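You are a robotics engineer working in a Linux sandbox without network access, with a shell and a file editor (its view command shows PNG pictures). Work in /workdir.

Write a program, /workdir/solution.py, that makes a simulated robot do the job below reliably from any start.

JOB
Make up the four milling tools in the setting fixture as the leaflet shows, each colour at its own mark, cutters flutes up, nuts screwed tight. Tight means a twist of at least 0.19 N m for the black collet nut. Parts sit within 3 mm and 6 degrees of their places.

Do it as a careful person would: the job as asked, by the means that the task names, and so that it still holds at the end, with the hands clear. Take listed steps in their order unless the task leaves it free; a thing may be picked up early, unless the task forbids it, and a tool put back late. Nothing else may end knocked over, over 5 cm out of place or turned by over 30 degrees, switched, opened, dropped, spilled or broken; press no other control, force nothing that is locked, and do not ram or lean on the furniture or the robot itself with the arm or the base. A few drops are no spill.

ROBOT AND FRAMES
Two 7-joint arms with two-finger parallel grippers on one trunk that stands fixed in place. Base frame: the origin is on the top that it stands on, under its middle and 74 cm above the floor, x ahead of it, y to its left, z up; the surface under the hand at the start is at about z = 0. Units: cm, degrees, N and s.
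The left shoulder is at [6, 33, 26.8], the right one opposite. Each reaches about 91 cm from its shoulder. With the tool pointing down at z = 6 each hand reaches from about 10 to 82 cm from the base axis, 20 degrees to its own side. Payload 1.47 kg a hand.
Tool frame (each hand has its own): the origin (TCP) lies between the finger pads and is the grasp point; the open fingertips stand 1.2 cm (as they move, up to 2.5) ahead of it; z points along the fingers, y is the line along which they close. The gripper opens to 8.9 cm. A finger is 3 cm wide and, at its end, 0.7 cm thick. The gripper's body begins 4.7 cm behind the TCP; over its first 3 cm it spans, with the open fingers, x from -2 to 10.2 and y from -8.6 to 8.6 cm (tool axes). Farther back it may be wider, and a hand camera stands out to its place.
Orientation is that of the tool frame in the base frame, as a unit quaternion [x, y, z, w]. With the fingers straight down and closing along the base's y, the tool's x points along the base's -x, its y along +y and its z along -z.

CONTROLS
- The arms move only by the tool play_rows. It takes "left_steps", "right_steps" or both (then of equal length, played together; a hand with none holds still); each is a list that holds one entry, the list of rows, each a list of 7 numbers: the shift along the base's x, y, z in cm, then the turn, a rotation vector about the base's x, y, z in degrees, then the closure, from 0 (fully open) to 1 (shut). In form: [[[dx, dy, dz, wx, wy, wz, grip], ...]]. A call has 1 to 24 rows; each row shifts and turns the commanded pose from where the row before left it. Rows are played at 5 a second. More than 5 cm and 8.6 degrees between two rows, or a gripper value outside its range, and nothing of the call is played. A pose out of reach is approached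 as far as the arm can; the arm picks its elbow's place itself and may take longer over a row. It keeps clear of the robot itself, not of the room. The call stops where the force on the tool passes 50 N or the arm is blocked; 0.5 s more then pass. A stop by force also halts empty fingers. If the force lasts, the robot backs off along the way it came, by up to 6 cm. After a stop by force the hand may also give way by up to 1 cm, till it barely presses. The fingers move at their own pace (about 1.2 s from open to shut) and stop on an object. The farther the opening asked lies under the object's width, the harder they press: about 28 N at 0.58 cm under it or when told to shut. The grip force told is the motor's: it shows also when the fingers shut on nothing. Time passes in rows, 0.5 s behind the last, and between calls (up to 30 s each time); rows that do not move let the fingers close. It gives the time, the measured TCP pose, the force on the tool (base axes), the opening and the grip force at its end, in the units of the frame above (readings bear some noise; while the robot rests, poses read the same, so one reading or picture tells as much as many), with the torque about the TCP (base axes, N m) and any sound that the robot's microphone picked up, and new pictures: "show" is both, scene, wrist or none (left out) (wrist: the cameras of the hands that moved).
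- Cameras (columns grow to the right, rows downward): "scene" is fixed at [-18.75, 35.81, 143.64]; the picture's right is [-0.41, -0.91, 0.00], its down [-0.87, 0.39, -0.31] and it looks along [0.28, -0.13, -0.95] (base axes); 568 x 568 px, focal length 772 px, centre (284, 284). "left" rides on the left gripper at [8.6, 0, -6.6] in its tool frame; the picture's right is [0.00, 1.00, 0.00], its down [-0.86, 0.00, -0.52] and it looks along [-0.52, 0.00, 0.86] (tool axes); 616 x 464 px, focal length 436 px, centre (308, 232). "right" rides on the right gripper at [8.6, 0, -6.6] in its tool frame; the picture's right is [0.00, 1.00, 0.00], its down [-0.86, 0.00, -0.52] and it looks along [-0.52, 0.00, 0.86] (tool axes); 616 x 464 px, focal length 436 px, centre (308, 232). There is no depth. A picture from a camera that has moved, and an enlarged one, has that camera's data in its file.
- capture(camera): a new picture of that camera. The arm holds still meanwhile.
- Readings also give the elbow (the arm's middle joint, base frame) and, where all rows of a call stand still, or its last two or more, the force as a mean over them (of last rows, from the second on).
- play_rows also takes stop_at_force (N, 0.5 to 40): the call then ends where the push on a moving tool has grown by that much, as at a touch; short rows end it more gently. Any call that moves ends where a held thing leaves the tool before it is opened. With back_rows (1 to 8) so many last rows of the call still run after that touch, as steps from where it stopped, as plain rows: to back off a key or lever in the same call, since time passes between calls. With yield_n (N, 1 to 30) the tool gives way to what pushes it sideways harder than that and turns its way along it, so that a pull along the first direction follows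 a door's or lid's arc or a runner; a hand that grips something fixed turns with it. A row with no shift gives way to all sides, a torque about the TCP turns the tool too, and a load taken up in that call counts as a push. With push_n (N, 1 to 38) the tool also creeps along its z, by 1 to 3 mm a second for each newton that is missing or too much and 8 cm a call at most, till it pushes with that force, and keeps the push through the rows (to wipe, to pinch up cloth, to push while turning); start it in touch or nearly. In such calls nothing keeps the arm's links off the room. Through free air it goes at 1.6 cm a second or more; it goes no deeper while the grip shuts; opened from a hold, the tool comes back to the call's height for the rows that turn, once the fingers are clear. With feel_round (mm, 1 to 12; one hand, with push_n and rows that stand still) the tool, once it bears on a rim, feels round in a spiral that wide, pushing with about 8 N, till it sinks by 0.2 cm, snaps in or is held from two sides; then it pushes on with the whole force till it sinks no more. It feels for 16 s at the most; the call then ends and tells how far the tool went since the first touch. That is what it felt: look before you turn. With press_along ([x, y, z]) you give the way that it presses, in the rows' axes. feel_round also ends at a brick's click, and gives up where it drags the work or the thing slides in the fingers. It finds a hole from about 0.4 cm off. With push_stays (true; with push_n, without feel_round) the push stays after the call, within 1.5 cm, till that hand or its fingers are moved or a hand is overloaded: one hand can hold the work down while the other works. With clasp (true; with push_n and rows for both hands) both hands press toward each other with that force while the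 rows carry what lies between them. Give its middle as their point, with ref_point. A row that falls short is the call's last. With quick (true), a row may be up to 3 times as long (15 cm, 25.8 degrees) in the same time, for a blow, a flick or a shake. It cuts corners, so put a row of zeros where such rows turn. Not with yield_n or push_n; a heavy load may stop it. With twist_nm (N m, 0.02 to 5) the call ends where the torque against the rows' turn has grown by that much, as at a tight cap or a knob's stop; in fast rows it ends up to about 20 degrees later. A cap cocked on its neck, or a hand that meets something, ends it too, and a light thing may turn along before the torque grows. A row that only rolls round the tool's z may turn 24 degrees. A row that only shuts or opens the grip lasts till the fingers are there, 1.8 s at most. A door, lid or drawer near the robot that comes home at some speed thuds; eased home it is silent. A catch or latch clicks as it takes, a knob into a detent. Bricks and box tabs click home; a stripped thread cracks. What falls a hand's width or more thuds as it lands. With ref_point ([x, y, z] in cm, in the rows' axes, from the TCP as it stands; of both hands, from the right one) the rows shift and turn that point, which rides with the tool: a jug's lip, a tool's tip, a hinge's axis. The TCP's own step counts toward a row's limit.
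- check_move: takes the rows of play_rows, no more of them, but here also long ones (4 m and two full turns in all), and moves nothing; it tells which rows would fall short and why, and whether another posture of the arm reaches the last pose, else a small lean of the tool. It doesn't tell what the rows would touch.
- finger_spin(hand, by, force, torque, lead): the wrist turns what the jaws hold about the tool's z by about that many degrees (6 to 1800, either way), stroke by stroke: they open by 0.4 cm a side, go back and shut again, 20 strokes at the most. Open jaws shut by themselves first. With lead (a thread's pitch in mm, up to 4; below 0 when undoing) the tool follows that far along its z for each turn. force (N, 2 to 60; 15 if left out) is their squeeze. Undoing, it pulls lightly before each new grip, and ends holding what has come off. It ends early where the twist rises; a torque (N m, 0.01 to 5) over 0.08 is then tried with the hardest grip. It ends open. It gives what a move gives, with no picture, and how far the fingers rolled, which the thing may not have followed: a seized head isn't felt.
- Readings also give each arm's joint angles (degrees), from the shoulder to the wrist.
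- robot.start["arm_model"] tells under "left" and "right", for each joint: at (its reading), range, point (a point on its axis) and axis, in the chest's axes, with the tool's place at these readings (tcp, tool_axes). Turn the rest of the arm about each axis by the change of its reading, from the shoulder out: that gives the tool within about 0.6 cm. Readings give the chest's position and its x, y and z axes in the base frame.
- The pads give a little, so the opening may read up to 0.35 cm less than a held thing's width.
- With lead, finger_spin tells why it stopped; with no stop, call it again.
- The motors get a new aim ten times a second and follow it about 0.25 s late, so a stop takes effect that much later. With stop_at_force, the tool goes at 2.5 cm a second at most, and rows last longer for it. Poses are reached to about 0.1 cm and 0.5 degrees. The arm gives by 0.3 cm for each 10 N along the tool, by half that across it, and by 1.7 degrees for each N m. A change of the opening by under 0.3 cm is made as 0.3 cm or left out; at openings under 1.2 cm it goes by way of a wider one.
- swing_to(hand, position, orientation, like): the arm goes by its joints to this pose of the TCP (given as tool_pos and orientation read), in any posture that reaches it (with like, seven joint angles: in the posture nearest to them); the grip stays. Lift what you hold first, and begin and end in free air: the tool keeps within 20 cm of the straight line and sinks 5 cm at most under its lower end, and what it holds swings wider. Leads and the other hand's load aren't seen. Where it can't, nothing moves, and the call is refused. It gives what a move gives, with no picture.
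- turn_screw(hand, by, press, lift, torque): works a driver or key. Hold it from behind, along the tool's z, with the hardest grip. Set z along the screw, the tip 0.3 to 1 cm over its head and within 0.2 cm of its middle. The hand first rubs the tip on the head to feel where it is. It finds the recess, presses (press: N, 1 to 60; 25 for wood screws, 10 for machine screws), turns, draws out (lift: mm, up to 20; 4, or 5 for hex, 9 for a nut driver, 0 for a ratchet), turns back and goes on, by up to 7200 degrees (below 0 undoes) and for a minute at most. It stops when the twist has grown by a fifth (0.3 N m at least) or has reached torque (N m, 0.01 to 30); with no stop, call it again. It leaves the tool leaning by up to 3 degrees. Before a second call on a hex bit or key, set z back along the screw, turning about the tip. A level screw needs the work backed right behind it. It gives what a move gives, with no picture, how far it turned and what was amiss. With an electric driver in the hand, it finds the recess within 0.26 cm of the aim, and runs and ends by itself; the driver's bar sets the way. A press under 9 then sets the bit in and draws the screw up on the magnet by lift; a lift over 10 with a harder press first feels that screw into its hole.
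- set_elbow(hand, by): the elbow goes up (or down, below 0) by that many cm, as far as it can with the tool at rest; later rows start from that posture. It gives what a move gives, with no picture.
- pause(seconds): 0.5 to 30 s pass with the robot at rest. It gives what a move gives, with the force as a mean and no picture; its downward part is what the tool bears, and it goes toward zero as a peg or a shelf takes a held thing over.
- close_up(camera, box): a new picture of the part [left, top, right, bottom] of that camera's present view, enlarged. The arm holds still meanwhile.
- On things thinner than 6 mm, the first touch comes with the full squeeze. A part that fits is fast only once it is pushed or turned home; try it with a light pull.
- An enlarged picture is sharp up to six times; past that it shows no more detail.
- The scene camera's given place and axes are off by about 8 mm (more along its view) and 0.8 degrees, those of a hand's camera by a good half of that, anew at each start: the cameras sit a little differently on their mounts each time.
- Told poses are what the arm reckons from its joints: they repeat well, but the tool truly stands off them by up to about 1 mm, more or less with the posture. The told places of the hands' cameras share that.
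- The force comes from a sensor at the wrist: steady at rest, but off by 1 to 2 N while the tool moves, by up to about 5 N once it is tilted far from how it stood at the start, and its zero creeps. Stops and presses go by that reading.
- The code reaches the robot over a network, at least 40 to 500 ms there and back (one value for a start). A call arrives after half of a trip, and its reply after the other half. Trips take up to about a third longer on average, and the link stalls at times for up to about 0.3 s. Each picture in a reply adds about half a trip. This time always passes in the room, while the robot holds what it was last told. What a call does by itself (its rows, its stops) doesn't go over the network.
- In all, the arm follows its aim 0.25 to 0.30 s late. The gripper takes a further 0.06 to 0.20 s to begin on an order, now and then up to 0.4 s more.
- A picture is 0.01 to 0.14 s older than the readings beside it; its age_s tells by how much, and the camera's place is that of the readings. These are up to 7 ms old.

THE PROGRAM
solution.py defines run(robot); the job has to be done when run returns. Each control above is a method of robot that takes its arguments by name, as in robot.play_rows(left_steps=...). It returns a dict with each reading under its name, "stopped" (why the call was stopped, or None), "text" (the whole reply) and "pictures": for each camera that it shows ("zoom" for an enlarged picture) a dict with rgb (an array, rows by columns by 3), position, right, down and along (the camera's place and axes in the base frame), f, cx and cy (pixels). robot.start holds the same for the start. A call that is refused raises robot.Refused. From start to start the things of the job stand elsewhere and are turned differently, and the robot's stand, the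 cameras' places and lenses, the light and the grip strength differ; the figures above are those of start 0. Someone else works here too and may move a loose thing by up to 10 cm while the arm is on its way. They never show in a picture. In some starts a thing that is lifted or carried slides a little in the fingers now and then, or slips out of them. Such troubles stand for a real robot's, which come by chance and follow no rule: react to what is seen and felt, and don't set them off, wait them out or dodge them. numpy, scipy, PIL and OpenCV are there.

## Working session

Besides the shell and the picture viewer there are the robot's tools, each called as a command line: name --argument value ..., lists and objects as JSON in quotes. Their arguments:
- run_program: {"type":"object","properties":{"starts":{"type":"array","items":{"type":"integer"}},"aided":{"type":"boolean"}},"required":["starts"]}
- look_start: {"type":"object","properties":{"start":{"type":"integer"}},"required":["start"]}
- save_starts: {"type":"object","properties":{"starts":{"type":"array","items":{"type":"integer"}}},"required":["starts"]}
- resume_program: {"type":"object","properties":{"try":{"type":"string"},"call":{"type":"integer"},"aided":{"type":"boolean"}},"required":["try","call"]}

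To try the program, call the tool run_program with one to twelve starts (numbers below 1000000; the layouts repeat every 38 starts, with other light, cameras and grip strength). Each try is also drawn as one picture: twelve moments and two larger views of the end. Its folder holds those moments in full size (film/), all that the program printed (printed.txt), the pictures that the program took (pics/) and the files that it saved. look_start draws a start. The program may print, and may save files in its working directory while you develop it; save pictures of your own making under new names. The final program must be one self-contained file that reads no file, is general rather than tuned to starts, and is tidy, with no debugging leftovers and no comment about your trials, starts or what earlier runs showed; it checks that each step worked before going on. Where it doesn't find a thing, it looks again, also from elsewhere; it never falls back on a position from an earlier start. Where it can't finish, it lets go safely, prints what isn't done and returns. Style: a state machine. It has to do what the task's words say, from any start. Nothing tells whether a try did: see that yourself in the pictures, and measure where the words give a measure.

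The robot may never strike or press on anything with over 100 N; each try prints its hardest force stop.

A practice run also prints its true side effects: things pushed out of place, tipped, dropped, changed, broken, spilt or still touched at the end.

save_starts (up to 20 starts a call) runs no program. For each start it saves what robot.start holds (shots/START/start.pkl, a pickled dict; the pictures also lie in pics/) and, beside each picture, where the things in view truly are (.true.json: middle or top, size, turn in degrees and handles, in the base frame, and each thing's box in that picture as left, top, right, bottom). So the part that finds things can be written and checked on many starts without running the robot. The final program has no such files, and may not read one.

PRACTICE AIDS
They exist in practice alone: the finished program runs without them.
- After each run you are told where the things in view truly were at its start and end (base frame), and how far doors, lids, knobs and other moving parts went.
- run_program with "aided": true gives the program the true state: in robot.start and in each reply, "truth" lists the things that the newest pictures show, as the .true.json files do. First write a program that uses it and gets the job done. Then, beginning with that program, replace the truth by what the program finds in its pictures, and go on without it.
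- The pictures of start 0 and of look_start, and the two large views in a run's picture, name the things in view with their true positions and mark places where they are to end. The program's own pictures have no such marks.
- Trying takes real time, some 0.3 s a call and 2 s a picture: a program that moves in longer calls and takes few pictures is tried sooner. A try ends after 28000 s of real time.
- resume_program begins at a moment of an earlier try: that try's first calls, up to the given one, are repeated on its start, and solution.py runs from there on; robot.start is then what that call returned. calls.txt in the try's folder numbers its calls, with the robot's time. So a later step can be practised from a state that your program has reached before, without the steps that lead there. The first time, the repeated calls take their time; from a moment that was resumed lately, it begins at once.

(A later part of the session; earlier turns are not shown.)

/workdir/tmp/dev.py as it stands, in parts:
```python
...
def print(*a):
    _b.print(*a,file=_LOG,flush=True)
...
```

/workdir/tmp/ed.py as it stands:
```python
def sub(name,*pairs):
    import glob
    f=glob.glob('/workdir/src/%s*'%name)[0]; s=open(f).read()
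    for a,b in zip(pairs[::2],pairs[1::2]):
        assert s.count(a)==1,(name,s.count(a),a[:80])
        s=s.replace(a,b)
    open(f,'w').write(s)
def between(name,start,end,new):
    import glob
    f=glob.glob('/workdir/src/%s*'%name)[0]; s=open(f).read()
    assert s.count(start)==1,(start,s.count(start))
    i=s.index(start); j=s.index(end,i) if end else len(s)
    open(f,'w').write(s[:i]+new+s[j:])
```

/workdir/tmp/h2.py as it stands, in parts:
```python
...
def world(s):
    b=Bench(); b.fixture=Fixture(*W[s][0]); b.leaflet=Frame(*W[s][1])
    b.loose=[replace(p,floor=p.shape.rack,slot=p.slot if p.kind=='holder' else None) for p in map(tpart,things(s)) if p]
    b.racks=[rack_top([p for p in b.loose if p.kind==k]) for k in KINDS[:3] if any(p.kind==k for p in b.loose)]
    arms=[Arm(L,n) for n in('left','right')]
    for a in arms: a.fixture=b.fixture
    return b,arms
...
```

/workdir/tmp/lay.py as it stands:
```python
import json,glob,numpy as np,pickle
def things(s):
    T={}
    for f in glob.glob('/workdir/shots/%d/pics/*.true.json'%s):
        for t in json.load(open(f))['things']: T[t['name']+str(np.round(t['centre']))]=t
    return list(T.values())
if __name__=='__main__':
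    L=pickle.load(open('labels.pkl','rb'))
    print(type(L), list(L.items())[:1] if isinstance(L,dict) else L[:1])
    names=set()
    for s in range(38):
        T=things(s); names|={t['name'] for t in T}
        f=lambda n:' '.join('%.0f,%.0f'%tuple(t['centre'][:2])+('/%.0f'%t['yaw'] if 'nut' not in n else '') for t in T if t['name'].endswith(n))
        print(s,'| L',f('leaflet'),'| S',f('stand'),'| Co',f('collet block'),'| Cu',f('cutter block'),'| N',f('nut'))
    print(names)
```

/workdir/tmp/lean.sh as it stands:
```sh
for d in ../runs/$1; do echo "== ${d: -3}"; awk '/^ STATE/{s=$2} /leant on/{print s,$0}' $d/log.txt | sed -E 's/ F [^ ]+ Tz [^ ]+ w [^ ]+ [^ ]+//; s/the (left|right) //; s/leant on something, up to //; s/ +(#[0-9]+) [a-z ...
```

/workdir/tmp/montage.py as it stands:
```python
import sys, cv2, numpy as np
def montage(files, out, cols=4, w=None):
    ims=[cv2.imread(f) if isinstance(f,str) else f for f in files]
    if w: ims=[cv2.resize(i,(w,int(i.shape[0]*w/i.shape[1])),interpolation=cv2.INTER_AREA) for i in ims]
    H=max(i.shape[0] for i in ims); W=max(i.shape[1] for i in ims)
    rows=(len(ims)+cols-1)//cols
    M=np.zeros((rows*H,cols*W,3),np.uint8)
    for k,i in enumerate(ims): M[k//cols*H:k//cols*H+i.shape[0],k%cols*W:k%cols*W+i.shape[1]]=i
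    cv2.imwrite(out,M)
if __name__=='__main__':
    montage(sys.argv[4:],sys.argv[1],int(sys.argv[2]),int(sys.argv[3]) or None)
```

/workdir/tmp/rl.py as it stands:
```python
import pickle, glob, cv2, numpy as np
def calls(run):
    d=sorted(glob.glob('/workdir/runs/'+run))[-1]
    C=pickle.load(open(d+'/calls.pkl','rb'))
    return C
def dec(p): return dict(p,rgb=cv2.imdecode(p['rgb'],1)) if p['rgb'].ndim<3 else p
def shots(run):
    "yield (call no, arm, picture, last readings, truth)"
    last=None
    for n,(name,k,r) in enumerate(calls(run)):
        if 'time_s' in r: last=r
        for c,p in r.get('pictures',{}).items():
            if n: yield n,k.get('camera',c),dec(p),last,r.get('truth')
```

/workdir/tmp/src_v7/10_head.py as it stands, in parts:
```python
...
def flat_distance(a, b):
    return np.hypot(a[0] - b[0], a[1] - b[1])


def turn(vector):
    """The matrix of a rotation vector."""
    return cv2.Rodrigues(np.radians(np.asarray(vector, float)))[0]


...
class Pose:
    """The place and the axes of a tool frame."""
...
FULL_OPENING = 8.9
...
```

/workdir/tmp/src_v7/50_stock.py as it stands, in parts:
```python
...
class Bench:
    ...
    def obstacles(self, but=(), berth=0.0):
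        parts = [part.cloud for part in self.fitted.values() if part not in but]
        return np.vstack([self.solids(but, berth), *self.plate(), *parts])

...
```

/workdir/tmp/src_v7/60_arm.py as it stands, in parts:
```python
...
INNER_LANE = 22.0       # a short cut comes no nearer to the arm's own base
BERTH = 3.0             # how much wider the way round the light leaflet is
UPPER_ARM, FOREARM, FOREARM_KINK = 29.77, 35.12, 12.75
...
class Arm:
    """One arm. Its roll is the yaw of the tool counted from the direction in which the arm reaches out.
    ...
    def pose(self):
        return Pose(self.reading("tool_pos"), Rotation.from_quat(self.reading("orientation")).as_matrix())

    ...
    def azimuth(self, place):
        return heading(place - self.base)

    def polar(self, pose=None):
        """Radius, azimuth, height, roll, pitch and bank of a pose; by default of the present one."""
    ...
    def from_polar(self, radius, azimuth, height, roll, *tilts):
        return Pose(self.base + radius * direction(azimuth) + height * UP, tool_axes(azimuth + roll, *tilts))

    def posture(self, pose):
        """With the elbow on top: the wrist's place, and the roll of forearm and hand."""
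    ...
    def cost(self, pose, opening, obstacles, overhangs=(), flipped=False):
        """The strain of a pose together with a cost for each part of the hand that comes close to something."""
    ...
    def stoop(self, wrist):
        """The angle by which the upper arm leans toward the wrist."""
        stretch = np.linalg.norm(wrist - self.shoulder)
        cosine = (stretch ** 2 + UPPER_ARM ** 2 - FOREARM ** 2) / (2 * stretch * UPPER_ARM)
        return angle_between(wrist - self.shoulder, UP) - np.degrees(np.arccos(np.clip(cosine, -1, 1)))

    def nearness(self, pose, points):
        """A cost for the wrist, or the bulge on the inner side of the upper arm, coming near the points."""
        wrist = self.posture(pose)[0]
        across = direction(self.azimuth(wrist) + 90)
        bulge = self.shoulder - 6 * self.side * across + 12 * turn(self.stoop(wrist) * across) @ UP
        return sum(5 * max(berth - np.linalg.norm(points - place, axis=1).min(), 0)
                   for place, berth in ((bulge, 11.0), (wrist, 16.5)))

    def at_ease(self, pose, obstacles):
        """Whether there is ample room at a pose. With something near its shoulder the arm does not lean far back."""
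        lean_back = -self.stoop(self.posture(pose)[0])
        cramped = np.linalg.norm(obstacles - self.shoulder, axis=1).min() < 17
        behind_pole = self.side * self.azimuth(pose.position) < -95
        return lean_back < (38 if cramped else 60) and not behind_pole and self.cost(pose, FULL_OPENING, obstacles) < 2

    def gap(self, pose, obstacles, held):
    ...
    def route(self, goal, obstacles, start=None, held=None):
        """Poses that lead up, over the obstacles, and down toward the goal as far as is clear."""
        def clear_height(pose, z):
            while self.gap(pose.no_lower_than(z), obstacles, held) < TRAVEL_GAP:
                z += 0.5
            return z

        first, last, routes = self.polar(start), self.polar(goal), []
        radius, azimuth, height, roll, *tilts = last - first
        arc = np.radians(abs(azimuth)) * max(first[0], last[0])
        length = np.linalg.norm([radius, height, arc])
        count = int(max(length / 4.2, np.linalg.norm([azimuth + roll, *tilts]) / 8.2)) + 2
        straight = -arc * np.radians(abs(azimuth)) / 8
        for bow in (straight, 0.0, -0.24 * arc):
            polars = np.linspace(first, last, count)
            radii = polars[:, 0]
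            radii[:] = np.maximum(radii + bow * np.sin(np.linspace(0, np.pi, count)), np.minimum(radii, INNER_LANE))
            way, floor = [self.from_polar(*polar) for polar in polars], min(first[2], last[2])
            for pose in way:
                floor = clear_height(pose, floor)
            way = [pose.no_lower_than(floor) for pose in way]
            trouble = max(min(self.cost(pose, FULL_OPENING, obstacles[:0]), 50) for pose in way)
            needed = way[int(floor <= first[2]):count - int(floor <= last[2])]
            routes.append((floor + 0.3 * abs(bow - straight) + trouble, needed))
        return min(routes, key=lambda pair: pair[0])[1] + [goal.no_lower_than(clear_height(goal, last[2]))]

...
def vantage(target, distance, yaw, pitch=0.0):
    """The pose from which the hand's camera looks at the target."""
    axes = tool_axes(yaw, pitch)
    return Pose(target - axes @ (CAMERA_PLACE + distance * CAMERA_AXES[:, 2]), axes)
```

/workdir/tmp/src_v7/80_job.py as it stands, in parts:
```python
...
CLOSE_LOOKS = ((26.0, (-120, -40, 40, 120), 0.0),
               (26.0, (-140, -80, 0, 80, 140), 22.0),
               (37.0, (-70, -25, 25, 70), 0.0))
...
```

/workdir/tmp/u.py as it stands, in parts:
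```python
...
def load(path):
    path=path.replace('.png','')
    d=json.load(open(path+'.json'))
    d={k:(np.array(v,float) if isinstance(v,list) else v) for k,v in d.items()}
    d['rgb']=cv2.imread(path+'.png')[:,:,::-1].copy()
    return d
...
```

```bash
cd /workdir; grep -H "leant" runs/04[4-9]*/log.txt runs/05*/log.txt | sed 's/ F .* j / j /; s/runs\///; s/\/log.txt//' | cut -c1-200
```

```text
046_start352:  #167 17 r 390.6 33.34,-13.04,34.28 yp -98.3,-19.9 j -63,-72,40,128,62,118,76 the right upper arm leant on something, up to 6 N
046_start352:  #294 18 l 666.3 37.82,-4.21,18.35 yp 8.6,-80.4 j 18,59,17,62,38,122,47 the left upper arm leant on something, up to 22 N
046_start352:  #296 15 r 670.1 40.13,-21.56,35.79 yp -76.4,-19.9 j -54,-34,42,117,39,100,60 the left upper arm leant on something, up to 22 N
046_start352:  #298 6 r 672.1 48.32,-17.3,35.85 yp -46.7,-20.3 j -53,7,68,92,11,94,62 the left upper arm leant on something, up to 20 N
046_start352:  #299 16 r 676.8 24.96,-65.87,37.95 yp -30.1,-0.1 j -71,-18,9,110,3,88,-32 the left upper arm leant on something, up to 21 N
046_start352:  #300 3 l 680.4 38.01,-4.33,18.22 yp 8.6,-81.5 j 19,60,18,60,38,123,48 the left upper arm leant on something, up to 29 N
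046_start352:  #301 12 l 683.4 37.94,-4.33,15.74 yp 8.7,-81.3 j 19,63,17,60,37,122,47 the left upper arm leant on something, up to 46 N
046_start352:  #302 5 l 685.0 38.03,-4.31,14.82 yp 8.5,-81.3 j 19,64,17,60,37,122,46 the left upper arm leant on something, up to 56 N stopped in row 5 (left hand): the force on the tool changed by as
046_start352:  #303 2 l 686.0 37.97,-4.33,14.8 yp 8.5,-81.3 j 19,64,17,60,37,121,46 the left upper arm leant on something, up to 47 N
046_start352:  #304 1 l 687.1 37.98,-4.31,14.79 yp 8.7,-81.1 j 19,64,17,60,37,121,46 the left upper arm leant on something, up to 46 N
046_start352:  #305 5 l 688.8 37.89,-4.32,19.45 yp 8.7,-81.3 j 18,59,18,61,39,124,49 the left upper arm leant on something, up to 43 N
046_start352:  #350 12 l 776.7 34.78,4.52,18.11 yp -13.2,49.0 j -2,-41,59,168,-15,-2,64 the left wrist leant on something, up to 59 N stopped in row 8 (left hand): the arm was blocked (hand on somethi
046_start352:  #351 2 l 777.7 34.76,4.56,18.08 yp -13.1,49.0 j -2,-41,59,168,-15,-2,64 the left wrist leant on something, up to 5 N
046_start352:  #352 3 l 778.9 34.63,4.9,18.59 yp -13.6,48.4 j 1,-41,55,168,-15,-0,62 the left wrist leant on something, up to 5 N
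046_start352:  #360 12 l 799.1 34.78,4.6,18.1 yp -13.5,48.8 j -2,-40,58,168,-15,-3,63 the left wrist leant on something, up to 56 N stopped in row 8 (left hand): the arm was blocked (hand on something
046_start352:  #361 2 l 800.1 34.85,4.57,18.13 yp -13.3,48.9 j -2,-40,58,168,-15,-3,64 the left wrist leant on something, up to 20 N
046_start352:  #362 3 l 801.3 34.52,4.93,18.47 yp -13.4,47.7 j 2,-40,54,168,-15,0,62 the left wrist leant on something, up to 18 N
046_start352:  #370 12 l 821.3 34.91,4.37,18.18 yp -13.6,48.9 j -2,-40,58,168,-14,-3,63 the left wrist leant on something, up to 55 N stopped in row 8 (left hand): the arm was blocked (hand on somethi
046_start352:  #371 2 l 822.3 34.91,4.36,18.18 yp -13.7,49.0 j -2,-40,59,168,-14,-3,63 the left wrist leant on something, up to 6 N
046_start352:  #372 3 l 823.5 34.69,4.97,18.5 yp -13.3,48.2 j 1,-40,55,168,-14,-0,62 the left wrist leant on something, up to 5 N
046_start352:  #380 12 l 843.7 34.6,4.53,18.09 yp -13.6,49.0 j -2,-41,59,168,-14,-3,63 the left wrist leant on something, up to 52 N stopped in row 8 (left hand): the arm was blocked (hand on somethin
046_start352:  #381 2 l 844.7 34.6,4.53,18.1 yp -13.6,49.1 j -2,-41,59,168,-14,-3,63 the left wrist leant on something, up to 9 N
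046_start352:  #382 3 l 845.9 34.43,4.99,18.56 yp -13.6,48.4 j 2,-41,55,169,-14,-0,62 the left wrist leant on something, up to 7 N
046_start352:  #384 19 r 850.5 42.42,-11.92,35.76 yp -68.4,-20.2 j -87,-61,55,104,67,126,48 the right upper arm leant on something, up to 23 N
046_start352:  #386 6 r 853.3 49.72,-6.41,35.67 yp -38.9,-19.9 j -107,-53,77,73,69,127,35 the right upper arm leant on something, up to 20 N
046_start352:  #393 12 l 868.7 34.72,4.24,18 yp -13.5,49.0 j -3,-41,60,168,-14,-2,64 the left wrist leant on something, up to 56 N stopped in row 8 (left hand): the arm was blocked (hand on something 
046_start352:  #394 2 l 869.7 34.72,4.23,18.04 yp -13.5,49.1 j -3,-41,60,168,-14,-3,64 the left wrist leant on something, up to 13 N
046_start352:  #395 3 l 870.9 34.58,4.82,18.45 yp -13.5,48.1 j 1,-40,56,168,-14,-0,62 the left wrist leant on something, up to 6 N
046_start352:  #406 12 l 895.5 34.5,4.23,19.4 yp -14.3,49.4 j 2,-41,55,168,-14,-1,61 the left wrist leant on something, up to 58 N stopped in row 9 (left hand): the arm was blocked (hand on something 
046_start352:  #485 10 r 1062.1 27.26,30.51,2.99 yp 86.3,10.1 j -72,-62,126,82,62,56,-47 the right wrist leant on something, up to 6 N
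046_start352:  #486 1 r 1063.1 27.25,30.58,2.9 yp 86.8,10.2 j -73,-62,126,82,62,56,-47 the right forearm leant on something, up to 8 N
046_start352:  #487 7 r 1065.1 27.55,30.82,3 yp 86.7,10.6 j -73,-63,126,81,62,56,-47 the right forearm leant on something, up to 27 N
046_start352:  #488 1 r 1065.9 27.55,30.84,3.01 yp 86.7,10.6 j -73,-63,126,81,62,56,-47 the right forearm leant on something, up to 27 N
046_start352:  #489 1 r 1067.3 27.4,30.8,2.99 yp 86.7,10.3 j -73,-63,126,81,62,56,-47 the right forearm leant on something, up to 27 N
046_start352:  #641 10 r 1435.7 38.06,4.06,22.95 yp 170.9,90.0 j 10,64,34,60,37,125,-122 the right upper arm leant on something, up to 58 N stopped in row 9 (right hand): the arm was blocked (upper ar
046_start352:  #642 2 r 1436.8 38.08,4.06,23.04 yp 170.9,90.0 j 10,64,34,60,37,125,-122 the right upper arm leant on something, up to 28 N
046_start352:  #644 24 r 1442.6 30.84,20.05,24.03 yp 7.5,10.5 j -59,-37,110,92,28,68,41 the right upper arm leant on something, up to 15 N
046_start352:  #681 23 l 1541.3 28.12,22.56,23.28 yp -18.7,22.1 j -10,-84,29,169,37,73,-24 the left upper arm leant on something, up to 19 N stopped in row 15 (left hand): the arm was blocked (upper a
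046_start352:  #699 10 r 1595.5 37.92,4.11,22.12 yp 171.6,90.0 j 14,63,25,58,42,128,-125 the right upper arm leant on something, up to 48 N
046_start352:  #701 17 l 1599.7 31.02,21.33,38.5 yp 106.3,-20.0 j -48,-59,26,130,43,108,84 the right upper arm leant on something, up to 45 N
046_start352:  #703 24 l 1606.2 23.22,13.03,38.55 yp -88.4,-20.3 j 10,-33,33,115,2,107,-51 the right upper arm leant on something, up to 42 N
046_start352:  #704 15 l 1609.8 18.92,8.52,38.55 yp 166.2,-19.9 j 52,-50,14,134,-4,82,-132 the right upper arm leant on something, up to 40 N
046_start352:  #705 24 l 1615.5 26,51.37,38.07 yp -1.8,-2.9 j -23,-38,-11,123,-8,96,-34 the right upper arm leant on something, up to 39 N
046_start352:  #706 4 l 1617.0 24.94,65.95,37.92 yp 29.9,-0.2 j -32,-20,-22,110,-7,88,-23 the right upper arm leant on something, up to 36 N
046_start352:  #707 3 r 1620.9 37.86,4.23,21.81 yp 171.5,89.4 j 14,63,25,59,41,127,-125 the right upper arm leant on something, up to 36 N
046_start352:  #708 12 r 1624.0 37.85,4.26,19.43 yp 170.9,89.0 j 14,65,25,59,40,126,-128 the right upper arm leant on something, up to 32 N
046_start352:  #709 8 r 1626.5 37.89,4.23,16.68 yp 171.7,88.9 j 15,69,25,56,37,125,-130 the right upper arm leant on something, up to 58 N stopped in row 8 (right hand): the force on the tool changed 
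046_start352:  #710 2 r 1627.5 37.82,4.17,16.62 yp 171.2,89.0 j 15,68,25,58,38,125,-130 the right upper arm leant on something, up to 49 N
046_start352:  #711 1 r 1628.7 37.81,4.2,16.55 yp 171.4,89.4 j 15,68,25,57,38,125,-129 the right upper arm leant on something, up to 33 N
046_start352:  #712 6 r 1630.6 37.87,4.16,23.98 yp 171.3,89.5 j 13,61,27,60,42,127,-123 the right upper arm leant on something, up to 23 N
046_start375:  #391 15 l 933.7 33.49,12.99,35.76 yp 98.8,-19.9 j -82,-82,35,124,68,137,69 the left upper arm leant on something, up to 7 N
049_start375:  #85 24 l 1388.7 25.79,40.94,21.72 yp 43.5,21.9 j -9,-83,-0,175,-13,71,37 the left upper arm leant on something, up to 21 N stopped in row 17 (left hand): the arm was blocked (upper arm 
052_start466:  #208 15 l 536.8 35.1,4.27,35.68 yp 92.5,-20.0 j -72,-78,43,117,76,128,81 the left upper arm leant on something, up to 8 N
052_start466:  #404 21 r 1003.6 28.08,29.99,30.98 yp 39.7,10.0 j -74,-56,99,54,56,93,10 the right upper arm leant on something, up to 7 N
052_start466:  #406 10 r 1006.9 29.01,21.62,31.2 yp -25.2,10.4 j -65,-59,85,68,53,101,66 the right upper arm leant on something, up to 7 N
052_start466:  #412 24 l 1027.2 22.4,41.1,21.71 yp -28.6,21.8 j -22,-84,-25,171,-7,80,-55 the left upper arm leant on something, up to 31 N stopped in row 13 (left hand): the arm was blocked; the comm
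052_start466:  #600 12 r 1519.5 36.29,-18.35,29.03 yp -87.1,0.1 j -68,-75,50,127,52,110,60 the right upper arm leant on something, up to 6 N
052_start489:  #131 21 l 328.8 35.1,14.99,34.61 yp 85.4,-17.8 j -57,-56,43,124,52,108,68 the left upper arm leant on something, up to 58 N stopped in row 19 (left hand): the arm was blocked (upper arm
052_start489:  #133 24 l 334.5 25.98,2.43,34.39 yp -109.7,-19.1 j -8,-28,59,110,6,94,-64 the right upper arm leant on something, up to 18 N
052_start489:  #141 19 r 367.2 36.98,-13.7,10.83 yp -15.4,-70.2 j -1,41,17,99,21,104,26 the right upper arm leant on something, up to 4 N stopped in row 15 (right hand): the force on the tool changed 
052_start489:  #159 24 l 413.1 36.41,6.73,21.71 yp -6.3,1.4 j -47,-56,68,128,51,83,-6 the left upper arm leant on something, up to 6 N
052_start489:  #259 24 l 646.1 33.9,-36.3,18.35 yp -14.4,14.6 j -77,-69,102,61,71,70,31 the left upper arm leant on something, up to 25 N
052_start489:  #261 16 l 650.9 34.13,-36.37,12.54 yp -14.2,14.7 j -75,-73,105,65,74,64,29 the left upper arm leant on something, up to 43 N
052_start489:  #263 1 l 652.2 34.13,-36.37,12.57 yp -14.2,15.0 j -75,-73,105,66,74,64,29 the left upper arm leant on something, up to 44 N
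052_start489:  #264 6 l 654.0 33.85,-36.34,19.41 yp -14.3,15.0 j -77,-69,102,61,70,70,32 the left upper arm leant on something, up to 44 N
054_start504:  #444 8 l 1107.6 20.9,35.18,14.87 yp 9.0,-20.3 j 66,-95,-60,159,-44,115,63 the left upper arm leant on something, up to 88 N stopped in row 8 (left hand): the arm was blocked (upper arm 
054_start504:  #459 20 l 1147.7 23.96,50.45,27.07 yp -51.9,12.8 j 69,-115,-30,137,-51,135,-17 the left upper arm leant on something, up to 28 N stopped in row 12 (left hand): the arm was blocked (uppe
054_start504:  #461 24 l 1150.8 25.15,49.93,26.96 yp -44.0,13.2 j 64,-112,-34,139,-52,130,-13 the left upper arm leant on something, up to 70 N stopped in row 3 (left hand): the arm was blocked (upper
054_start504:  #463 9 l 1153.1 25.57,49.31,27.13 yp -41.8,12.5 j 69,-113,-32,139,-53,132,-7 the left upper arm leant on something, up to 49 N stopped in row 2 (left hand): the arm was blocked (upper a
054_start504:  #465 14 l 1156.2 25.72,49.26,27.33 yp -34.7,11.8 j 69,-112,-31,140,-54,131,-0 the left upper arm leant on something, up to 114 N stopped in row 3 (left hand): the arm was blocked (upper
054_start504:  #466 9 l 1158.9 26.1,51.07,28.9 yp -25.8,10.4 j 68,-108,-31,136,-55,132,6 the left upper arm leant on something, up to 136 N stopped in row 3 (left hand): the arm was blocked (upper arm
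054_start504:  #545 20 l 1336.2 26.56,60.08,35.54 yp 2.9,4.0 j 54,-81,-40,117,-54,123,10 the left upper arm leant on something, up to 31 N stopped in row 5 (left hand): the arm was blocked (upper arm 
054_start504:  #547 23 l 1338.5 26.75,56.58,33.46 yp 25.0,6.4 j 48,-81,-40,127,-52,115,34 the left upper arm leant on something, up to 14 N stopped in row 5 (left hand): the arm was blocked; the comma
054_start504:  #554 8 l 1352.7 23.94,38.68,20.19 yp 53.2,-14.3 j 41,-77,-48,155,-33,98,77 the left upper arm leant on something, up to 36 N stopped in row 6 (left hand): the arm was blocked (upper arm
054_start504:  #569 20 l 1390.3 26.47,60.03,35.56 yp 2.6,4.0 j 55,-82,-40,117,-55,124,10 the left upper arm leant on something, up to 109 N stopped in row 5 (left hand): the arm was blocked (upper arm
054_start504:  #571 23 l 1393.3 27.51,57.36,34.91 yp 18.8,5.8 j 51,-80,-40,123,-53,118,28 the left upper arm leant on something, up to 24 N stopped in row 4 (left hand): the arm was blocked (upper arm
054_start504:  #724 8 l 1735.6 22.93,57.67,31.15 yp 82.0,10.1 j 35,-78,-39,136,-53,112,84 the left upper arm leant on something, up to 15 N
054_start504:  #726 11 l 1738.6 24.37,57.04,32.14 yp 74.5,10.3 j 37,-76,-39,134,-52,112,78 the left upper arm leant on something, up to 71 N stopped in row 3 (left hand): the arm was blocked (upper ar
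054_start527:  #464 24 l 1138.2 27.9,32.83,31.4 yp -30.8,26.0 j 70,-103,-26,154,-42,102,21 the left upper arm leant on something, up to 69 N stopped in row 18 (left hand): the arm was blocked (upper a
054_start527:  #468 11 l 1143.4 27.46,39.19,33.29 yp -14.3,19.4 j 69,-98,-24,145,-44,113,31 the left upper arm leant on something, up to 29 N stopped in row 5 (left hand): the arm was blocked; the com
054_start527:  #485 12 l 1173.7 28.74,58.68,28.92 yp 37.3,-0.2 j 58,-86,-47,124,-59,122,50 the left upper arm leant on something, up to 32 N stopped in row 5 (left hand): the arm was blocked (upper ar
054_start527:  #487 1 l 1175.1 28.77,58.72,28.97 yp 37.3,0.0 j 58,-86,-47,124,-59,122,50 the left upper arm leant on something, up to 27 N
054_start527:  #488 3 l 1176.4 28.77,58.73,28.99 yp 37.3,0.0 j 58,-86,-47,124,-59,122,50 the left upper arm leant on something, up to 30 N
054_start527:  #490 19 l 1178.5 30.23,57.4,29.04 yp 29.1,-0.1 j 60,-85,-47,124,-59,122,44 the left upper arm leant on something, up to 43 N stopped in row 3 (left hand): the arm was blocked; the comma
054_start527:  #499 19 l 1194.9 32.07,47.92,18.16 yp 119.9,0.2 j 52,-80,-59,147,-59,98,143 the left upper arm leant on something, up to 78 N stopped in row 5 (left hand): the arm was blocked (upper ar
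054_start527:  #513 10 l 1220.0 35.2,44.44,10.97 yp -46.6,-0.5 j 65,-94,-72,149,-76,104,-11 the left upper arm leant on something, up to 69 N stopped in row 9 (left hand): the arm was blocked (upper a
054_start527:  #515 1 l 1221.5 34.67,44.44,10.97 yp -47.2,-0.2 j 64,-95,-71,150,-76,104,-12 the left upper arm leant on something, up to 23 N
054_start527:  #516 6 l 1223.3 34.67,44.45,18.46 yp -47.2,-0.2 j 68,-90,-59,144,-64,109,-11 the left upper arm leant on something, up to 18 N
054_start527:  #565 18 l 1319.6 35.18,34.49,14.46 yp -7.7,10.8 j 66,-95,-65,160,-71,92,40 the left upper arm leant on something, up to 95 N stopped in row 8 (left hand): the arm was blocked (upper arm
054_start527:  #595 8 l 1379.7 31.96,33.18,10.16 yp -91.1,33.4 j 64,-97,-84,147,-54,92,-52 the left upper arm leant on something, up to 28 N
054_start527:  #596 6 l 1382.4 33.09,33.04,9.4 yp -91.6,33.4 j 67,-97,-86,145,-55,91,-53 the left upper arm leant on something, up to 66 N stopped in row 4 (left hand): the arm was blocked (upper arm 
054_start527:  #624 9 l 1434.9 34.17,31.72,12.08 yp -70.7,20.3 j 65,-91,-76,155,-60,83,-29 the left upper arm leant on something, up to 89 N stopped in row 7 (left hand): the arm was blocked; the comm
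054_start527:  #692 10 l 1598.3 27.12,53.54,24.73 yp 32.4,0.7 j 64,-103,-42,137,-61,131,58 the left upper arm leant on something, up to 329 N stopped in row 7 (left hand): the arm was blocked; the com
054_start527:  #694 1 l 1599.7 27.14,53.53,24.71 yp 32.5,0.7 j 64,-103,-42,137,-61,131,58 the left upper arm leant on something, up to 40 N
054_start527:  #695 3 l 1601.5 28.34,53.5,25.17 yp 32.5,0.6 j 65,-101,-43,135,-61,130,59 the left upper arm leant on something, up to 31 N stopped in row 2 (left hand): the arm was blocked; the comman
054_start527:  #698 7 l 1604.0 29.93,51.5,24.39 yp 23.9,0.4 j 66,-98,-46,137,-61,125,52 the left upper arm leant on something, up to 61 N stopped in row 3 (left hand): the arm was blocked (upper arm o
054_start527:  #700 9 l 1606.3 30.75,51.27,24.21 yp 29.0,0.4 j 66,-97,-47,136,-61,123,57 the left upper arm leant on something, up to 108 N stopped in row 3 (left hand): the arm was blocked (upper arm
054_start527:  #702 19 l 1608.6 31.43,51.01,24.2 yp 16.8,2.5 j 66,-98,-47,138,-62,122,45 the left upper arm leant on something, up to 41 N stopped in row 4 (left hand): the arm was blocked; the comman
054_start527:  #704 22 l 1611.0 32.43,50.48,24.27 yp 27.1,3.6 j 65,-95,-48,138,-63,119,56 the left upper arm leant on something, up to 103 N stopped in row 3 (left hand): the arm was blocked (upper ar
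054_start527:  #712 8 l 1621.5 27.76,55.95,31.3 yp 76.6,0.2 j 53,-80,-44,126,-52,118,89 the left upper arm leant on something, up to 69 N stopped in row 4 (left hand): the arm was blocked; the command
054_start527:  #715 10 l 1636.5 28.3,53.97,29.47 yp 86.1,-5.1 j 51,-79,-48,128,-47,114,99 the left upper arm leant on something, up to 46 N stopped in row 3 (left hand): the arm was blocked; the comma
054_start527:  #720 5 l 1641.5 28.77,53.24,28.38 yp 83.7,-3.9 j 51,-80,-48,130,-48,113,98 the left upper arm leant on something, up to 75 N stopped in row 3 (left hand): the arm was blocked (upper arm
054_start527:  #722 13 l 1644.1 30.18,50.61,26.63 yp 54.0,-2.6 j 59,-84,-48,133,-52,115,77 the left upper arm leant on something, up to 48 N stopped in row 6 (left hand): the arm was blocked (upper ar
054_start527:  #726 24 l 1653.3 26.4,46.61,22.75 yp 76.2,21.8 j 33,-76,-32,161,-52,96,98 the left upper arm leant on something, up to 77 N stopped in row 14 (left hand): the arm was blocked (upper arm
054_start527:  #748 24 l 1715.3 30.47,32.55,22.31 yp 13.0,21.9 j 159,79,-156,171,26,65,-5 the left upper arm leant on something, up to 54 N stopped in row 23 (left hand): the arm was blocked (upper ar
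054_start542:  #246 13 l 665.0 30.17,53.93,28.28 yp 38.6,-0.2 j 62,-88,-46,129,-57,122,60 the left upper arm leant on something, up to 38 N stopped in row 6 (left hand): the arm was blocked (upper arm
054_start542:  #615 11 l 1505.1 30.2,51.84,32.03 yp 14.6,10.0 j 46,-78,-40,135,-49,104,28 the left upper arm leant on something, up to 34 N stopped in row 11 (left hand): the arm was blocked (upper ar
054_start542:  #677 20 l 1640.4 26.03,39.33,16.91 yp 31.3,-18.0 j 58,-84,-61,150,-44,106,67 the left upper arm leant on something, up to 106 N stopped in row 18 (left hand): the arm was blocked; the c
054_start542:  #682 20 l 1648.2 26.19,39.57,24.73 yp 60.6,-9.2 j 49,-78,-43,148,-34,103,90 the left upper arm leant on something, up to 44 N stopped in row 6 (left hand): the arm was blocked; the comm
054_start542:  #684 24 l 1651.5 26.55,40.01,25.02 yp 34.8,-4.4 j 56,-82,-42,147,-39,108,70 the left upper arm leant on something, up to 41 N stopped in row 5 (left hand): the arm was blocked (upper ar
054_start542:  #691 11 l 1665.4 26.72,40.99,22.41 yp 40.1,-11.3 j 54,-81,-50,146,-40,106,72 the left upper arm leant on something, up to 106 N stopped in row 7 (left hand): the arm was blocked; the co
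054_start542:  #698 24 l 1679.7 23.04,40.85,22.74 yp 80.6,21.9 j 28,-76,-15,166,-36,96,104 the left upper arm leant on something, up to 77 N stopped in row 13 (left hand): the arm was blocked (upper a
054_start542:  #715 24 l 1730.7 39.31,32.81,20.42 yp -45.3,26.0 j 61,-86,-62,155,-60,72,-6 the left upper arm leant on something, up to 121 N stopped in row 14 (left hand): the arm was blocked; the co
054_start542:  #806 19 l 1953.7 27.63,57.63,34.87 yp 13.4,4.6 j 56,-82,-40,121,-54,122,25 the left upper arm leant on something, up to 37 N stopped in row 4 (left hand): the arm was blocked (upper arm
054_start542:  #811 24 l 1959.6 28.05,52.77,33.11 yp -3.3,5.9 j 58,-87,-37,129,-52,121,17 the left upper arm leant on something, up to 15 N stopped in row 4 (left hand): the arm was blocked (upper arm
054_start542:  #813 13 l 1963.7 22,14.09,27.61 yp -96.3,0.3 j 112,-67,-37,144,-34,96,-5 the left upper arm leant on something, up to 11 N
054_start542:  #841 19 l 2045.3 27.89,39.62,28.26 yp -40.3,20.7 j 19,-77,-33,155,-21,82,-35 the left upper arm leant on something, up to 24 N stopped in row 11 (left hand): the arm was blocked (upper 
054_start542:  #870 19 l 2106.6 27.85,39.43,28.18 yp -41.8,20.7 j 20,-77,-33,155,-21,82,-36 the left upper arm leant on something, up to 58 N stopped in row 12 (left hand): the arm was blocked (upper 
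054_start542:  #888 swing_to l 2150.8 35.67,63.64,52.95 yp -177.9,-136.6 j 25,-79,-70,138,84,47,17 the left upper arm leant on something, up to 52 N stopped (left hand): the arm was blocked; the comma
057_start618:  #336 21 r 749.4 28.07,29.83,30.96 yp 39.6,10.2 j -73,-62,87,55,67,98,8 the right upper arm leant on something, up to 4 N
057_start618:  #376 24 l 832.0 22.16,41.04,22.05 yp 75.0,21.3 j -22,-83,16,171,-2,80,57 the left upper arm leant on something, up to 100 N stopped in row 13 (left hand): the arm was blocked (upper arm
057_start641:  #245 24 l 550.8 25.37,35.97,22.51 yp -27.6,21.6 j -16,-83,-10,172,6,76,-47 the left upper arm leant on something, up to 32 N stopped in row 15 (left hand): the arm was blocked (upper ar
057_start641:  #336 24 l 760.4 24.97,30.13,20.69 yp -46.8,21.7 j -6,-84,-7,175,11,76,-55 the left upper arm leant on something, up to 35 N stopped in row 15 (left hand): the arm was blocked (upper arm
057_start641:  #338 6 l 765.1 32.72,24.16,29.65 yp -34.4,0.4 j -5,-42,17,140,12,81,-29 the left upper arm leant on something, up to 15 N
```

```bash
cd /workdir/tmp; cat > x6.py <<'E'
from lib import *
import sys,collections
class L: latest={'chest position':[0,0,26.8]}
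A={n:Arm(L,n) for n in('left','right')}
R=[]
for d in sorted(sum([glob.glob('../runs/'+p+'/calls.pkl') for p in sys.argv[2:]],[])):
    run=d.split('/')[2]; C=calls(run); last=C[0][2]
    for n,(name,k,r) in enumerate(C):
        if name=='play_rows' and 'time_s' in r:
            h='left' if 'left_steps' in k else 'right'; a=A[h]
            j=last[h+'_joint angles']
            p=Pose(np.array(last[h+'_tool_pos']),Rotation.from_quat(last[h+'_orientation']).as_matrix()); ls=[-a.stoop(a.posture(p)[0])]
            for row in k[h+'_steps'][0]:
                p=Pose(p.position+row[:3],turn(np.array(row[3:6]))@p.axes); ls.append(-a.stoop(a.posture(p)[0]))
            if abs(j[4])<120: R.append((run,n,(r['ctx']['state'] or [''])[-1],max(ls),ls[0],ls[-1],r[h+'_joint angles'][1],'leant' in r['text']))
        if 'time_s' in r: last=r
pickle.dump(R,open(sys.argv[1],'wb'))
by=collections.defaultdict(list)
for x in R: by[x[2],int(x[0].split('start')[1])%38 in(10,33)].append(x)
for s,xs in sorted(by.items()):
    m=np.array([x[3] for x in xs]); e=np.array([max(x[4:6]) for x in xs])
    if m.max()>50: print(s,len(xs),'max %.0f'%m.max(),'>55:%d >62:%d >70:%d >78:%d'%tuple((m>t).sum() for t in(55,62,70,78)),'transit>62:',((m>62)&(m>e+5)).sum())
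print([(x[0][4:],x[1],x[2],round(x[3]),round(x[5]),x[6],x[7]) for x in R if x[3]>58 and int(x[0].split('start')[1])%38 in(10,33)][:40])
E
python3 x6.py n.pkl '044*' '045*' > a.txt & python3 x6.py c.pkl '046*' '049*' '052*' '055*' '057*' > b.txt; wait; cat a.txt; echo; cat b.txt
```

```text
('approach', False) 1202 max 61 >55:7 >62:0 >70:0 >78:0 transit>62: 0
('carry', False) 500 max 57 >55:4 >62:0 >70:0 >78:0 transit>62: 0
('insert', False) 1111 max 58 >55:6 >62:0 >70:0 >78:0 transit>62: 0
('inspect', False) 97 max 56 >55:1 >62:0 >70:0 >78:0 transit>62: 0
('recover', False) 22 max 56 >55:2 >62:0 >70:0 >78:0 transit>62: 0
('release', False) 736 max 58 >55:4 >62:0 >70:0 >78:0 transit>62: 0
('screw', False) 2940 max 57 >55:31 >62:0 >70:0 >78:0 transit>62: 0
('search', False) 128 max 56 >55:4 >62:0 >70:0 >78:0 transit>62: 0
[]

('approach', False) 1104 max 71 >55:23 >62:7 >70:3 >78:0 transit>62: 5
('approach', True) 619 max 59 >55:5 >62:0 >70:0 >78:0 transit>62: 0
('carry', False) 392 max 64 >55:6 >62:1 >70:0 >78:0 transit>62: 1
('insert', False) 526 max 56 >55:5 >62:0 >70:0 >78:0 transit>62: 0
('inspect', False) 329 max 55 >55:1 >62:0 >70:0 >78:0 transit>62: 0
('recover', False) 391 max 56 >55:2 >62:0 >70:0 >78:0 transit>62: 0
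('release', False) 389 max 59 >55:13 >62:0 >70:0 >78:0 transit>62: 0
('search', False) 2405 max 82 >55:81 >62:7 >70:3 >78:1 transit>62: 7
('search', True) 1596 max 87 >55:14 >62:12 >70:8 >78:5 transit>62: 6
[('start352', 681, 'search', 64, 35, -83.5, True), ('start352', 683, 'search', 64, 13, -73.0, False), ('start375', 85, 'search', 78, 58, -83.3, True), ('start375', 87, 'search', 73, 34, -45.4, False), ('start466', 412, 'search', 87, 68, -83.8, True), ('start466', 414, 'search', 66, 32, -41.8, False), ('start489', 259, 'approach', 59, -55, -69.3, True), ('start489', 265, 'approach', 59, 55, -70.4, False), ('start618', 376, 'search', 85, 68, -83.4, True), ('start618', 378, 'search', 69, 32, -42.9, False), ('start641', 245, 'search', 85, 64, -83.3, True), ('start641', 247, 'search', 72, 38, -48.3, False), ('start641', 336, 'search', 87, 65, -84.5, True), ('start641', 338, 'search', 73, 29, -42.0, True)]
```

```bash
cd /workdir/tmp; python3 - <<'E'
import pickle
for f in('n.pkl','c.pkl'):
    R=pickle.load(open(f,'rb'))
    X=[x for x in R if x[3]>max(45,x[4]+3,x[5]+3)]
    print(f,len(R),len(X),[(x[0][9:],x[1],x[2][:3],round(x[4]),round(x[3]),round(x[5])) for x in X][:45])
E
python3 - <<'E'
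from ed import *
sub('60','''    def nearness(self''','''    def lean_back(self, pose):
        return -self.stoop(self.posture(pose)[0])

    def nearness(self''',
'''        lean_back = -self.stoop(self.posture(pose)[0])
        cramped = np.linalg.norm(obstacles - self.shoulder, axis=1).min() < 17
        behind_pole = self.side * self.azimuth(pose.position) < -95
        return lean_back < (38 if cramped else 60) and not behind_pole and self.cost(pose, FULL_OPENING, obstacles) < 2
''','''        most_lean = 38 if np.linalg.norm(obstacles - self.shoulder, axis=1).min() < 17 else 60
        behind_pole = self.side * self.azimuth(pose.position) < -95
        return self.lean_back(pose) < most_lean and not behind_pole and self.cost(pose, FULL_OPENING, obstacles) < 2
''',
'''        """Poses that lead up, over the obstacles, and down toward the goal as far as is clear."""
''','''        """Poses that lead up, over the obstacles, and down toward the goal as far as is clear.

        The way bows outward where the elbow would otherwise swing far into the room behind the robot.
        """
''',
'''        first, last, routes = self.polar(start), self.polar(goal), []
''','''        first, last, routes, leans = self.polar(start), self.polar(goal), [], []
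        free_lean = max(FREE_LEAN, *(self.lean_back(self.from_polar(*end)) + 3 for end in (first, last)))
''',
'''        for bow in (straight, 0.0, -0.24 * arc):
''','''        for bow in (straight, 0.0, -0.24 * arc, 6.0, 12.0, 18.0):
            if bow > 0 and min(leans) <= free_lean:
                break
''',
'''            needed = way[''','''            leans.append(max(map(self.lean_back, way)))
            trouble += 2 * max(leans[-1] - free_lean, 0)
            needed = way[''',
'''BERTH = 3.0 ''','''FREE_LEAN = 45.0        # how far the upper arm may lean back on the way
BERTH = 3.0 ''')
E
cat > x7.py <<'E'
from h2 import *
import builtins
for s,pts in((10,[(21.2,40.5,5),(22.7,45.7,5),(27.7,22.7,.5),(27.5,32.7,.3)]),(33,[(24.2,35.5,5),(23.8,30.1,5),(24.5,40.9,5)]),(35,[(10,-6.5,1.3),(19.8,-26.1,1.3)]),(4,[(12.8,-20.7,1.3),(22.5,-32.2,1.3)])):
    b,arms=world(s); near=b.obstacles(); wide=b.obstacles(berth=BERTH)
    for pt in map(np.array,pts):
        a=min(arms,key=lambda a:flat_distance(pt,a.base))
        P=[p for d,rolls,pi in CLOSE_LOOKS for r in rolls for p in [vantage(pt,d,a.azimuth(pt)+r,pi)] if a.at_ease(p,near)]
        o=[]; t=time.time()
        for p,q in zip(P,P[1:]):
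            r=[]
            for FREE_LEAN in (200,45):
                w=a.route(q,wide,start=p); r.append((round(max(map(a.lean_back,[p]+w))),round(max(x.position[2] for x in w)),round(max(flat_distance(x.position,a.base) for x in w))))
            if r[0]!=r[1] or r[1][0]>60: o.append(r)
        builtins.print(s,pt,len(P),o,'%.1f'%(time.time()-t))
E
python3 x7.py
```

```text
n.pkl 9414 20 [('304', 177, 'app', -39, 50, 47), ('305', 164, 'app', 8, 51, 35), ('305', 301, 'sea', 8, 48, 38), ('305', 305, 'sea', -2, 45, 35), ('305', 316, 'sea', 41, 46, 8), ('306', 168, 'app', -39, 50, 47), ('308', 171, 'app', -39, 50, 47), ('309', 229, 'app', 8, 48, 21), ('318', 181, 'app', -39, 50, 47), ('322', 221, 'app', 8, 52, 46), ('323', 169, 'app', -39, 50, 47), ('323', 320, 'app', 8, 52, 45), ('325', 220, 'app', 8, 61, 56), ('325', 234, 'sea', -14, 55, 47), ('325', 458, 'app', 30, 50, 32), ('325', 489, 'car', -23, 54, 17), ('327', 177, 'app', -39, 51, 47), ('328', 182, 'app', -38, 51, 47), ('329', 236, 'sea', 22, 45, 8), ('331', 163, 'app', 8, 51, 43)]
c.pkl 11925 125 [('345', 345, 'app', 8, 70, 12), ('345', 545, 'app', 8, 51, -24), ('345', 583, 'ins', 41, 45, 35), ('345', 657, 'sea', 8, 45, 27), ('345', 747, 'sea', 7, 45, 8), ('345', 898, 'app', 27, 52, 8), ('352', 681, 'sea', 32, 64, 35), ('352', 685, 'sea', 12, 50, 8), ('352', 769, 'app', 32, 50, 35), ('352', 858, 'sea', 3, 49, 8), ('352', 967, 'sea', 13, 45, 8), ('352', 985, 'sea', 23, 51, 26), ('352', 987, 'sea', 23, 55, 8), ('352', 989, 'sea', 8, 49, 5), ('352', 990, 'sea', 5, 49, 8), ('352', 1301, 'sea', 13, 45, 8), ('352', 1553, 'sea', 23, 52, 23), ('352', 1700, 'sea', 8, 48, 8), ('352', 1727, 'sea', 24, 48, 24), ('358', 341, 'app', 8, 50, 13), ('358', 370, 'app', 8, 49, 12), ('358', 396, 'app', 8, 52, 20), ('358', 428, 'ins',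 41, 45, 42), ('358', 534, 'app', 8, 62, 50), ('362', 179, 'sea', 8, 49, 20), ('362', 183, 'app', 7, 65, 44), ('362', 203, 'sea', 8, 48, 25), ('362', 209, 'sea', 25, 45, 8), ('362', 231, 'car', -20, 51, 31), ('362', 244, 'app', 29, 66, 8), ('362', 473, 'sea', -17, 48, 8), ('362', 585, 'sea', 14, 53, 8), ('362', 587, 'sea', 8, 48, -4), ('362', 588, 'sea', -4, 48, 8), ('362', 849, 'sea', 8, 50, 43), ('362', 851, 'app', -15, 50, 47), ('362', 861, 'car', -7, 60, 31), ('362', 877, 'app', 31, 55, 8), ('362', 941, 'sea', 49, 56, 33), ('362', 944, 'sea', 32, 50, 44), ('362', 960, 'sea', 56, 60, 56), ('362', 1002, 'sea', 38, 64, 38), ('362', 1028, 'app', 54, 60, 22), ('367', 185, 'sea', 56, 70, 8), ('367', 187, 'sea', 8, 49, 8)]
10 [21.2 40.5  5. ] 4 [] 0.4
10 [22.7 45.7  5. ] 8 [] 0.6
10 [27.7 22.7  0.5] 10 [] 0.5
10 [27.5 32.7  0.3] 8 [] 0.5
33 [24.2 35.5  5. ] 4 [] 0.3
33 [23.8 30.1  5. ] 4 [] 0.3
33 [24.5 40.9  5. ] 6 [] 0.4
35 [10.  -6.5  1.3] 6 [] 0.2
35 [ 19.8 -26.1   1.3] 8 [] 0.6
4 [ 12.8 -20.7   1.3] 5 [] 0.2
4 [ 22.5 -32.2   1.3] 8 [] 0.6
```

```bash
cd /workdir/tmp; sed -i 's/^FREE_LEAN = 45.0/FREE_LEAN = 52.0/' ../src/60_arm.py; sed -i 's/for FREE_LEAN in (200,45):/for lib.FREE_LEAN in (200,52):/; s/^import builtins/import builtins,lib/' x7.py; python3 x7.py; sed -n '/def route/,/return min(routes/p' ../src/60_arm.py
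```

```text
10 [21.2 40.5  5. ] 4 [[(85, 21, 18), (44, 21, 30)]] 0.3
10 [22.7 45.7  5. ] 8 [[(75, 21, 22), (51, 21, 28)]] 0.4
10 [27.7 22.7  0.5] 10 [[(67, 21, 24), (44, 20, 30)]] 0.5
10 [27.5 32.7  0.3] 8 [[(75, 17, 23), (45, 17, 29)]] 0.5
33 [24.2 35.5  5. ] 4 [[(85, 21, 19), (39, 21, 31)]] 0.3
33 [23.8 30.1  5. ] 4 [[(86, 21, 19), (41, 21, 31)]] 0.3
33 [24.5 40.9  5. ] 6 [[(78, 21, 21), (34, 21, 33)]] 0.3
35 [10.  -6.5  1.3] 6 [] 0.3
35 [ 19.8 -26.1   1.3] 8 [[(66, 18, 19), (51, 18, 24)], [(86, 18, 17), (46, 18, 29)], [(61, 26, 21), (45, 26, 25)]] 0.5
4 [ 12.8 -20.7   1.3] 5 [] 0.2
4 [ 22.5 -32.2   1.3] 8 [[(61, 18, 20), (47, 18, 25)], [(85, 18, 18), (42, 18, 30)], [(58, 26, 22), (43, 26, 26)]] 0.5
    def route(self, goal, obstacles, start=None, held=None):
        """Poses that lead up, over the obstacles, and down toward the goal as far as is clear.

        The way bows outward where the elbow would otherwise swing far into the room behind the robot.
        """
        def clear_height(pose, z):
            while self.gap(pose.no_lower_than(z), obstacles, held) < TRAVEL_GAP:
                z += 0.5
            return z

        first, last, routes, leans = self.polar(start), self.polar(goal), [], []
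        free_lean = max(FREE_LEAN, *(self.lean_back(self.from_polar(*end)) + 3 for end in (first, last)))
        radius, azimuth, height, roll, *tilts = last - first
        arc = np.radians(abs(azimuth)) * max(first[0], last[0])
        length = np.linalg.norm([radius, height, arc])
        count = int(max(length / 4.2, np.linalg.norm([azimuth + roll, *tilts]) / 8.2)) + 2
        straight = -arc * np.radians(abs(azimuth)) / 8
        for bow in (straight, 0.0, -0.24 * arc, 6.0, 12.0, 18.0):
            if bow > 0 and min(leans) <= free_lean:
                break
            polars = np.linspace(first, last, count)
            radii = polars[:, 0]
            radii[:] = np.maximum(radii + bow * np.sin(np.linspace(0, np.pi, count)), np.minimum(radii, INNER_LANE))
            way, floor = [self.from_polar(*polar) for polar in polars], min(first[2], last[2])
            for pose in way:
                floor = clear_height(pose, floor)
            way = [pose.no_lower_than(floor) for pose in way]
            trouble = max(min(self.cost(pose, FULL_OPENING, obstacles[:0]), 50) for pose in way)
            leans.append(max(map(self.lean_back, way)))
            trouble += 2 * max(leans[-1] - free_lean, 0)
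            needed = way[int(floor <= first[2]):count - int(floor <= last[2])]
            routes.append((floor + 0.3 * abs(bow - straight) + trouble, needed))
        return min(routes, key=lambda pair: pair[0])[1] + [goal.no_lower_than(clear_height(goal, last[2]))]
```

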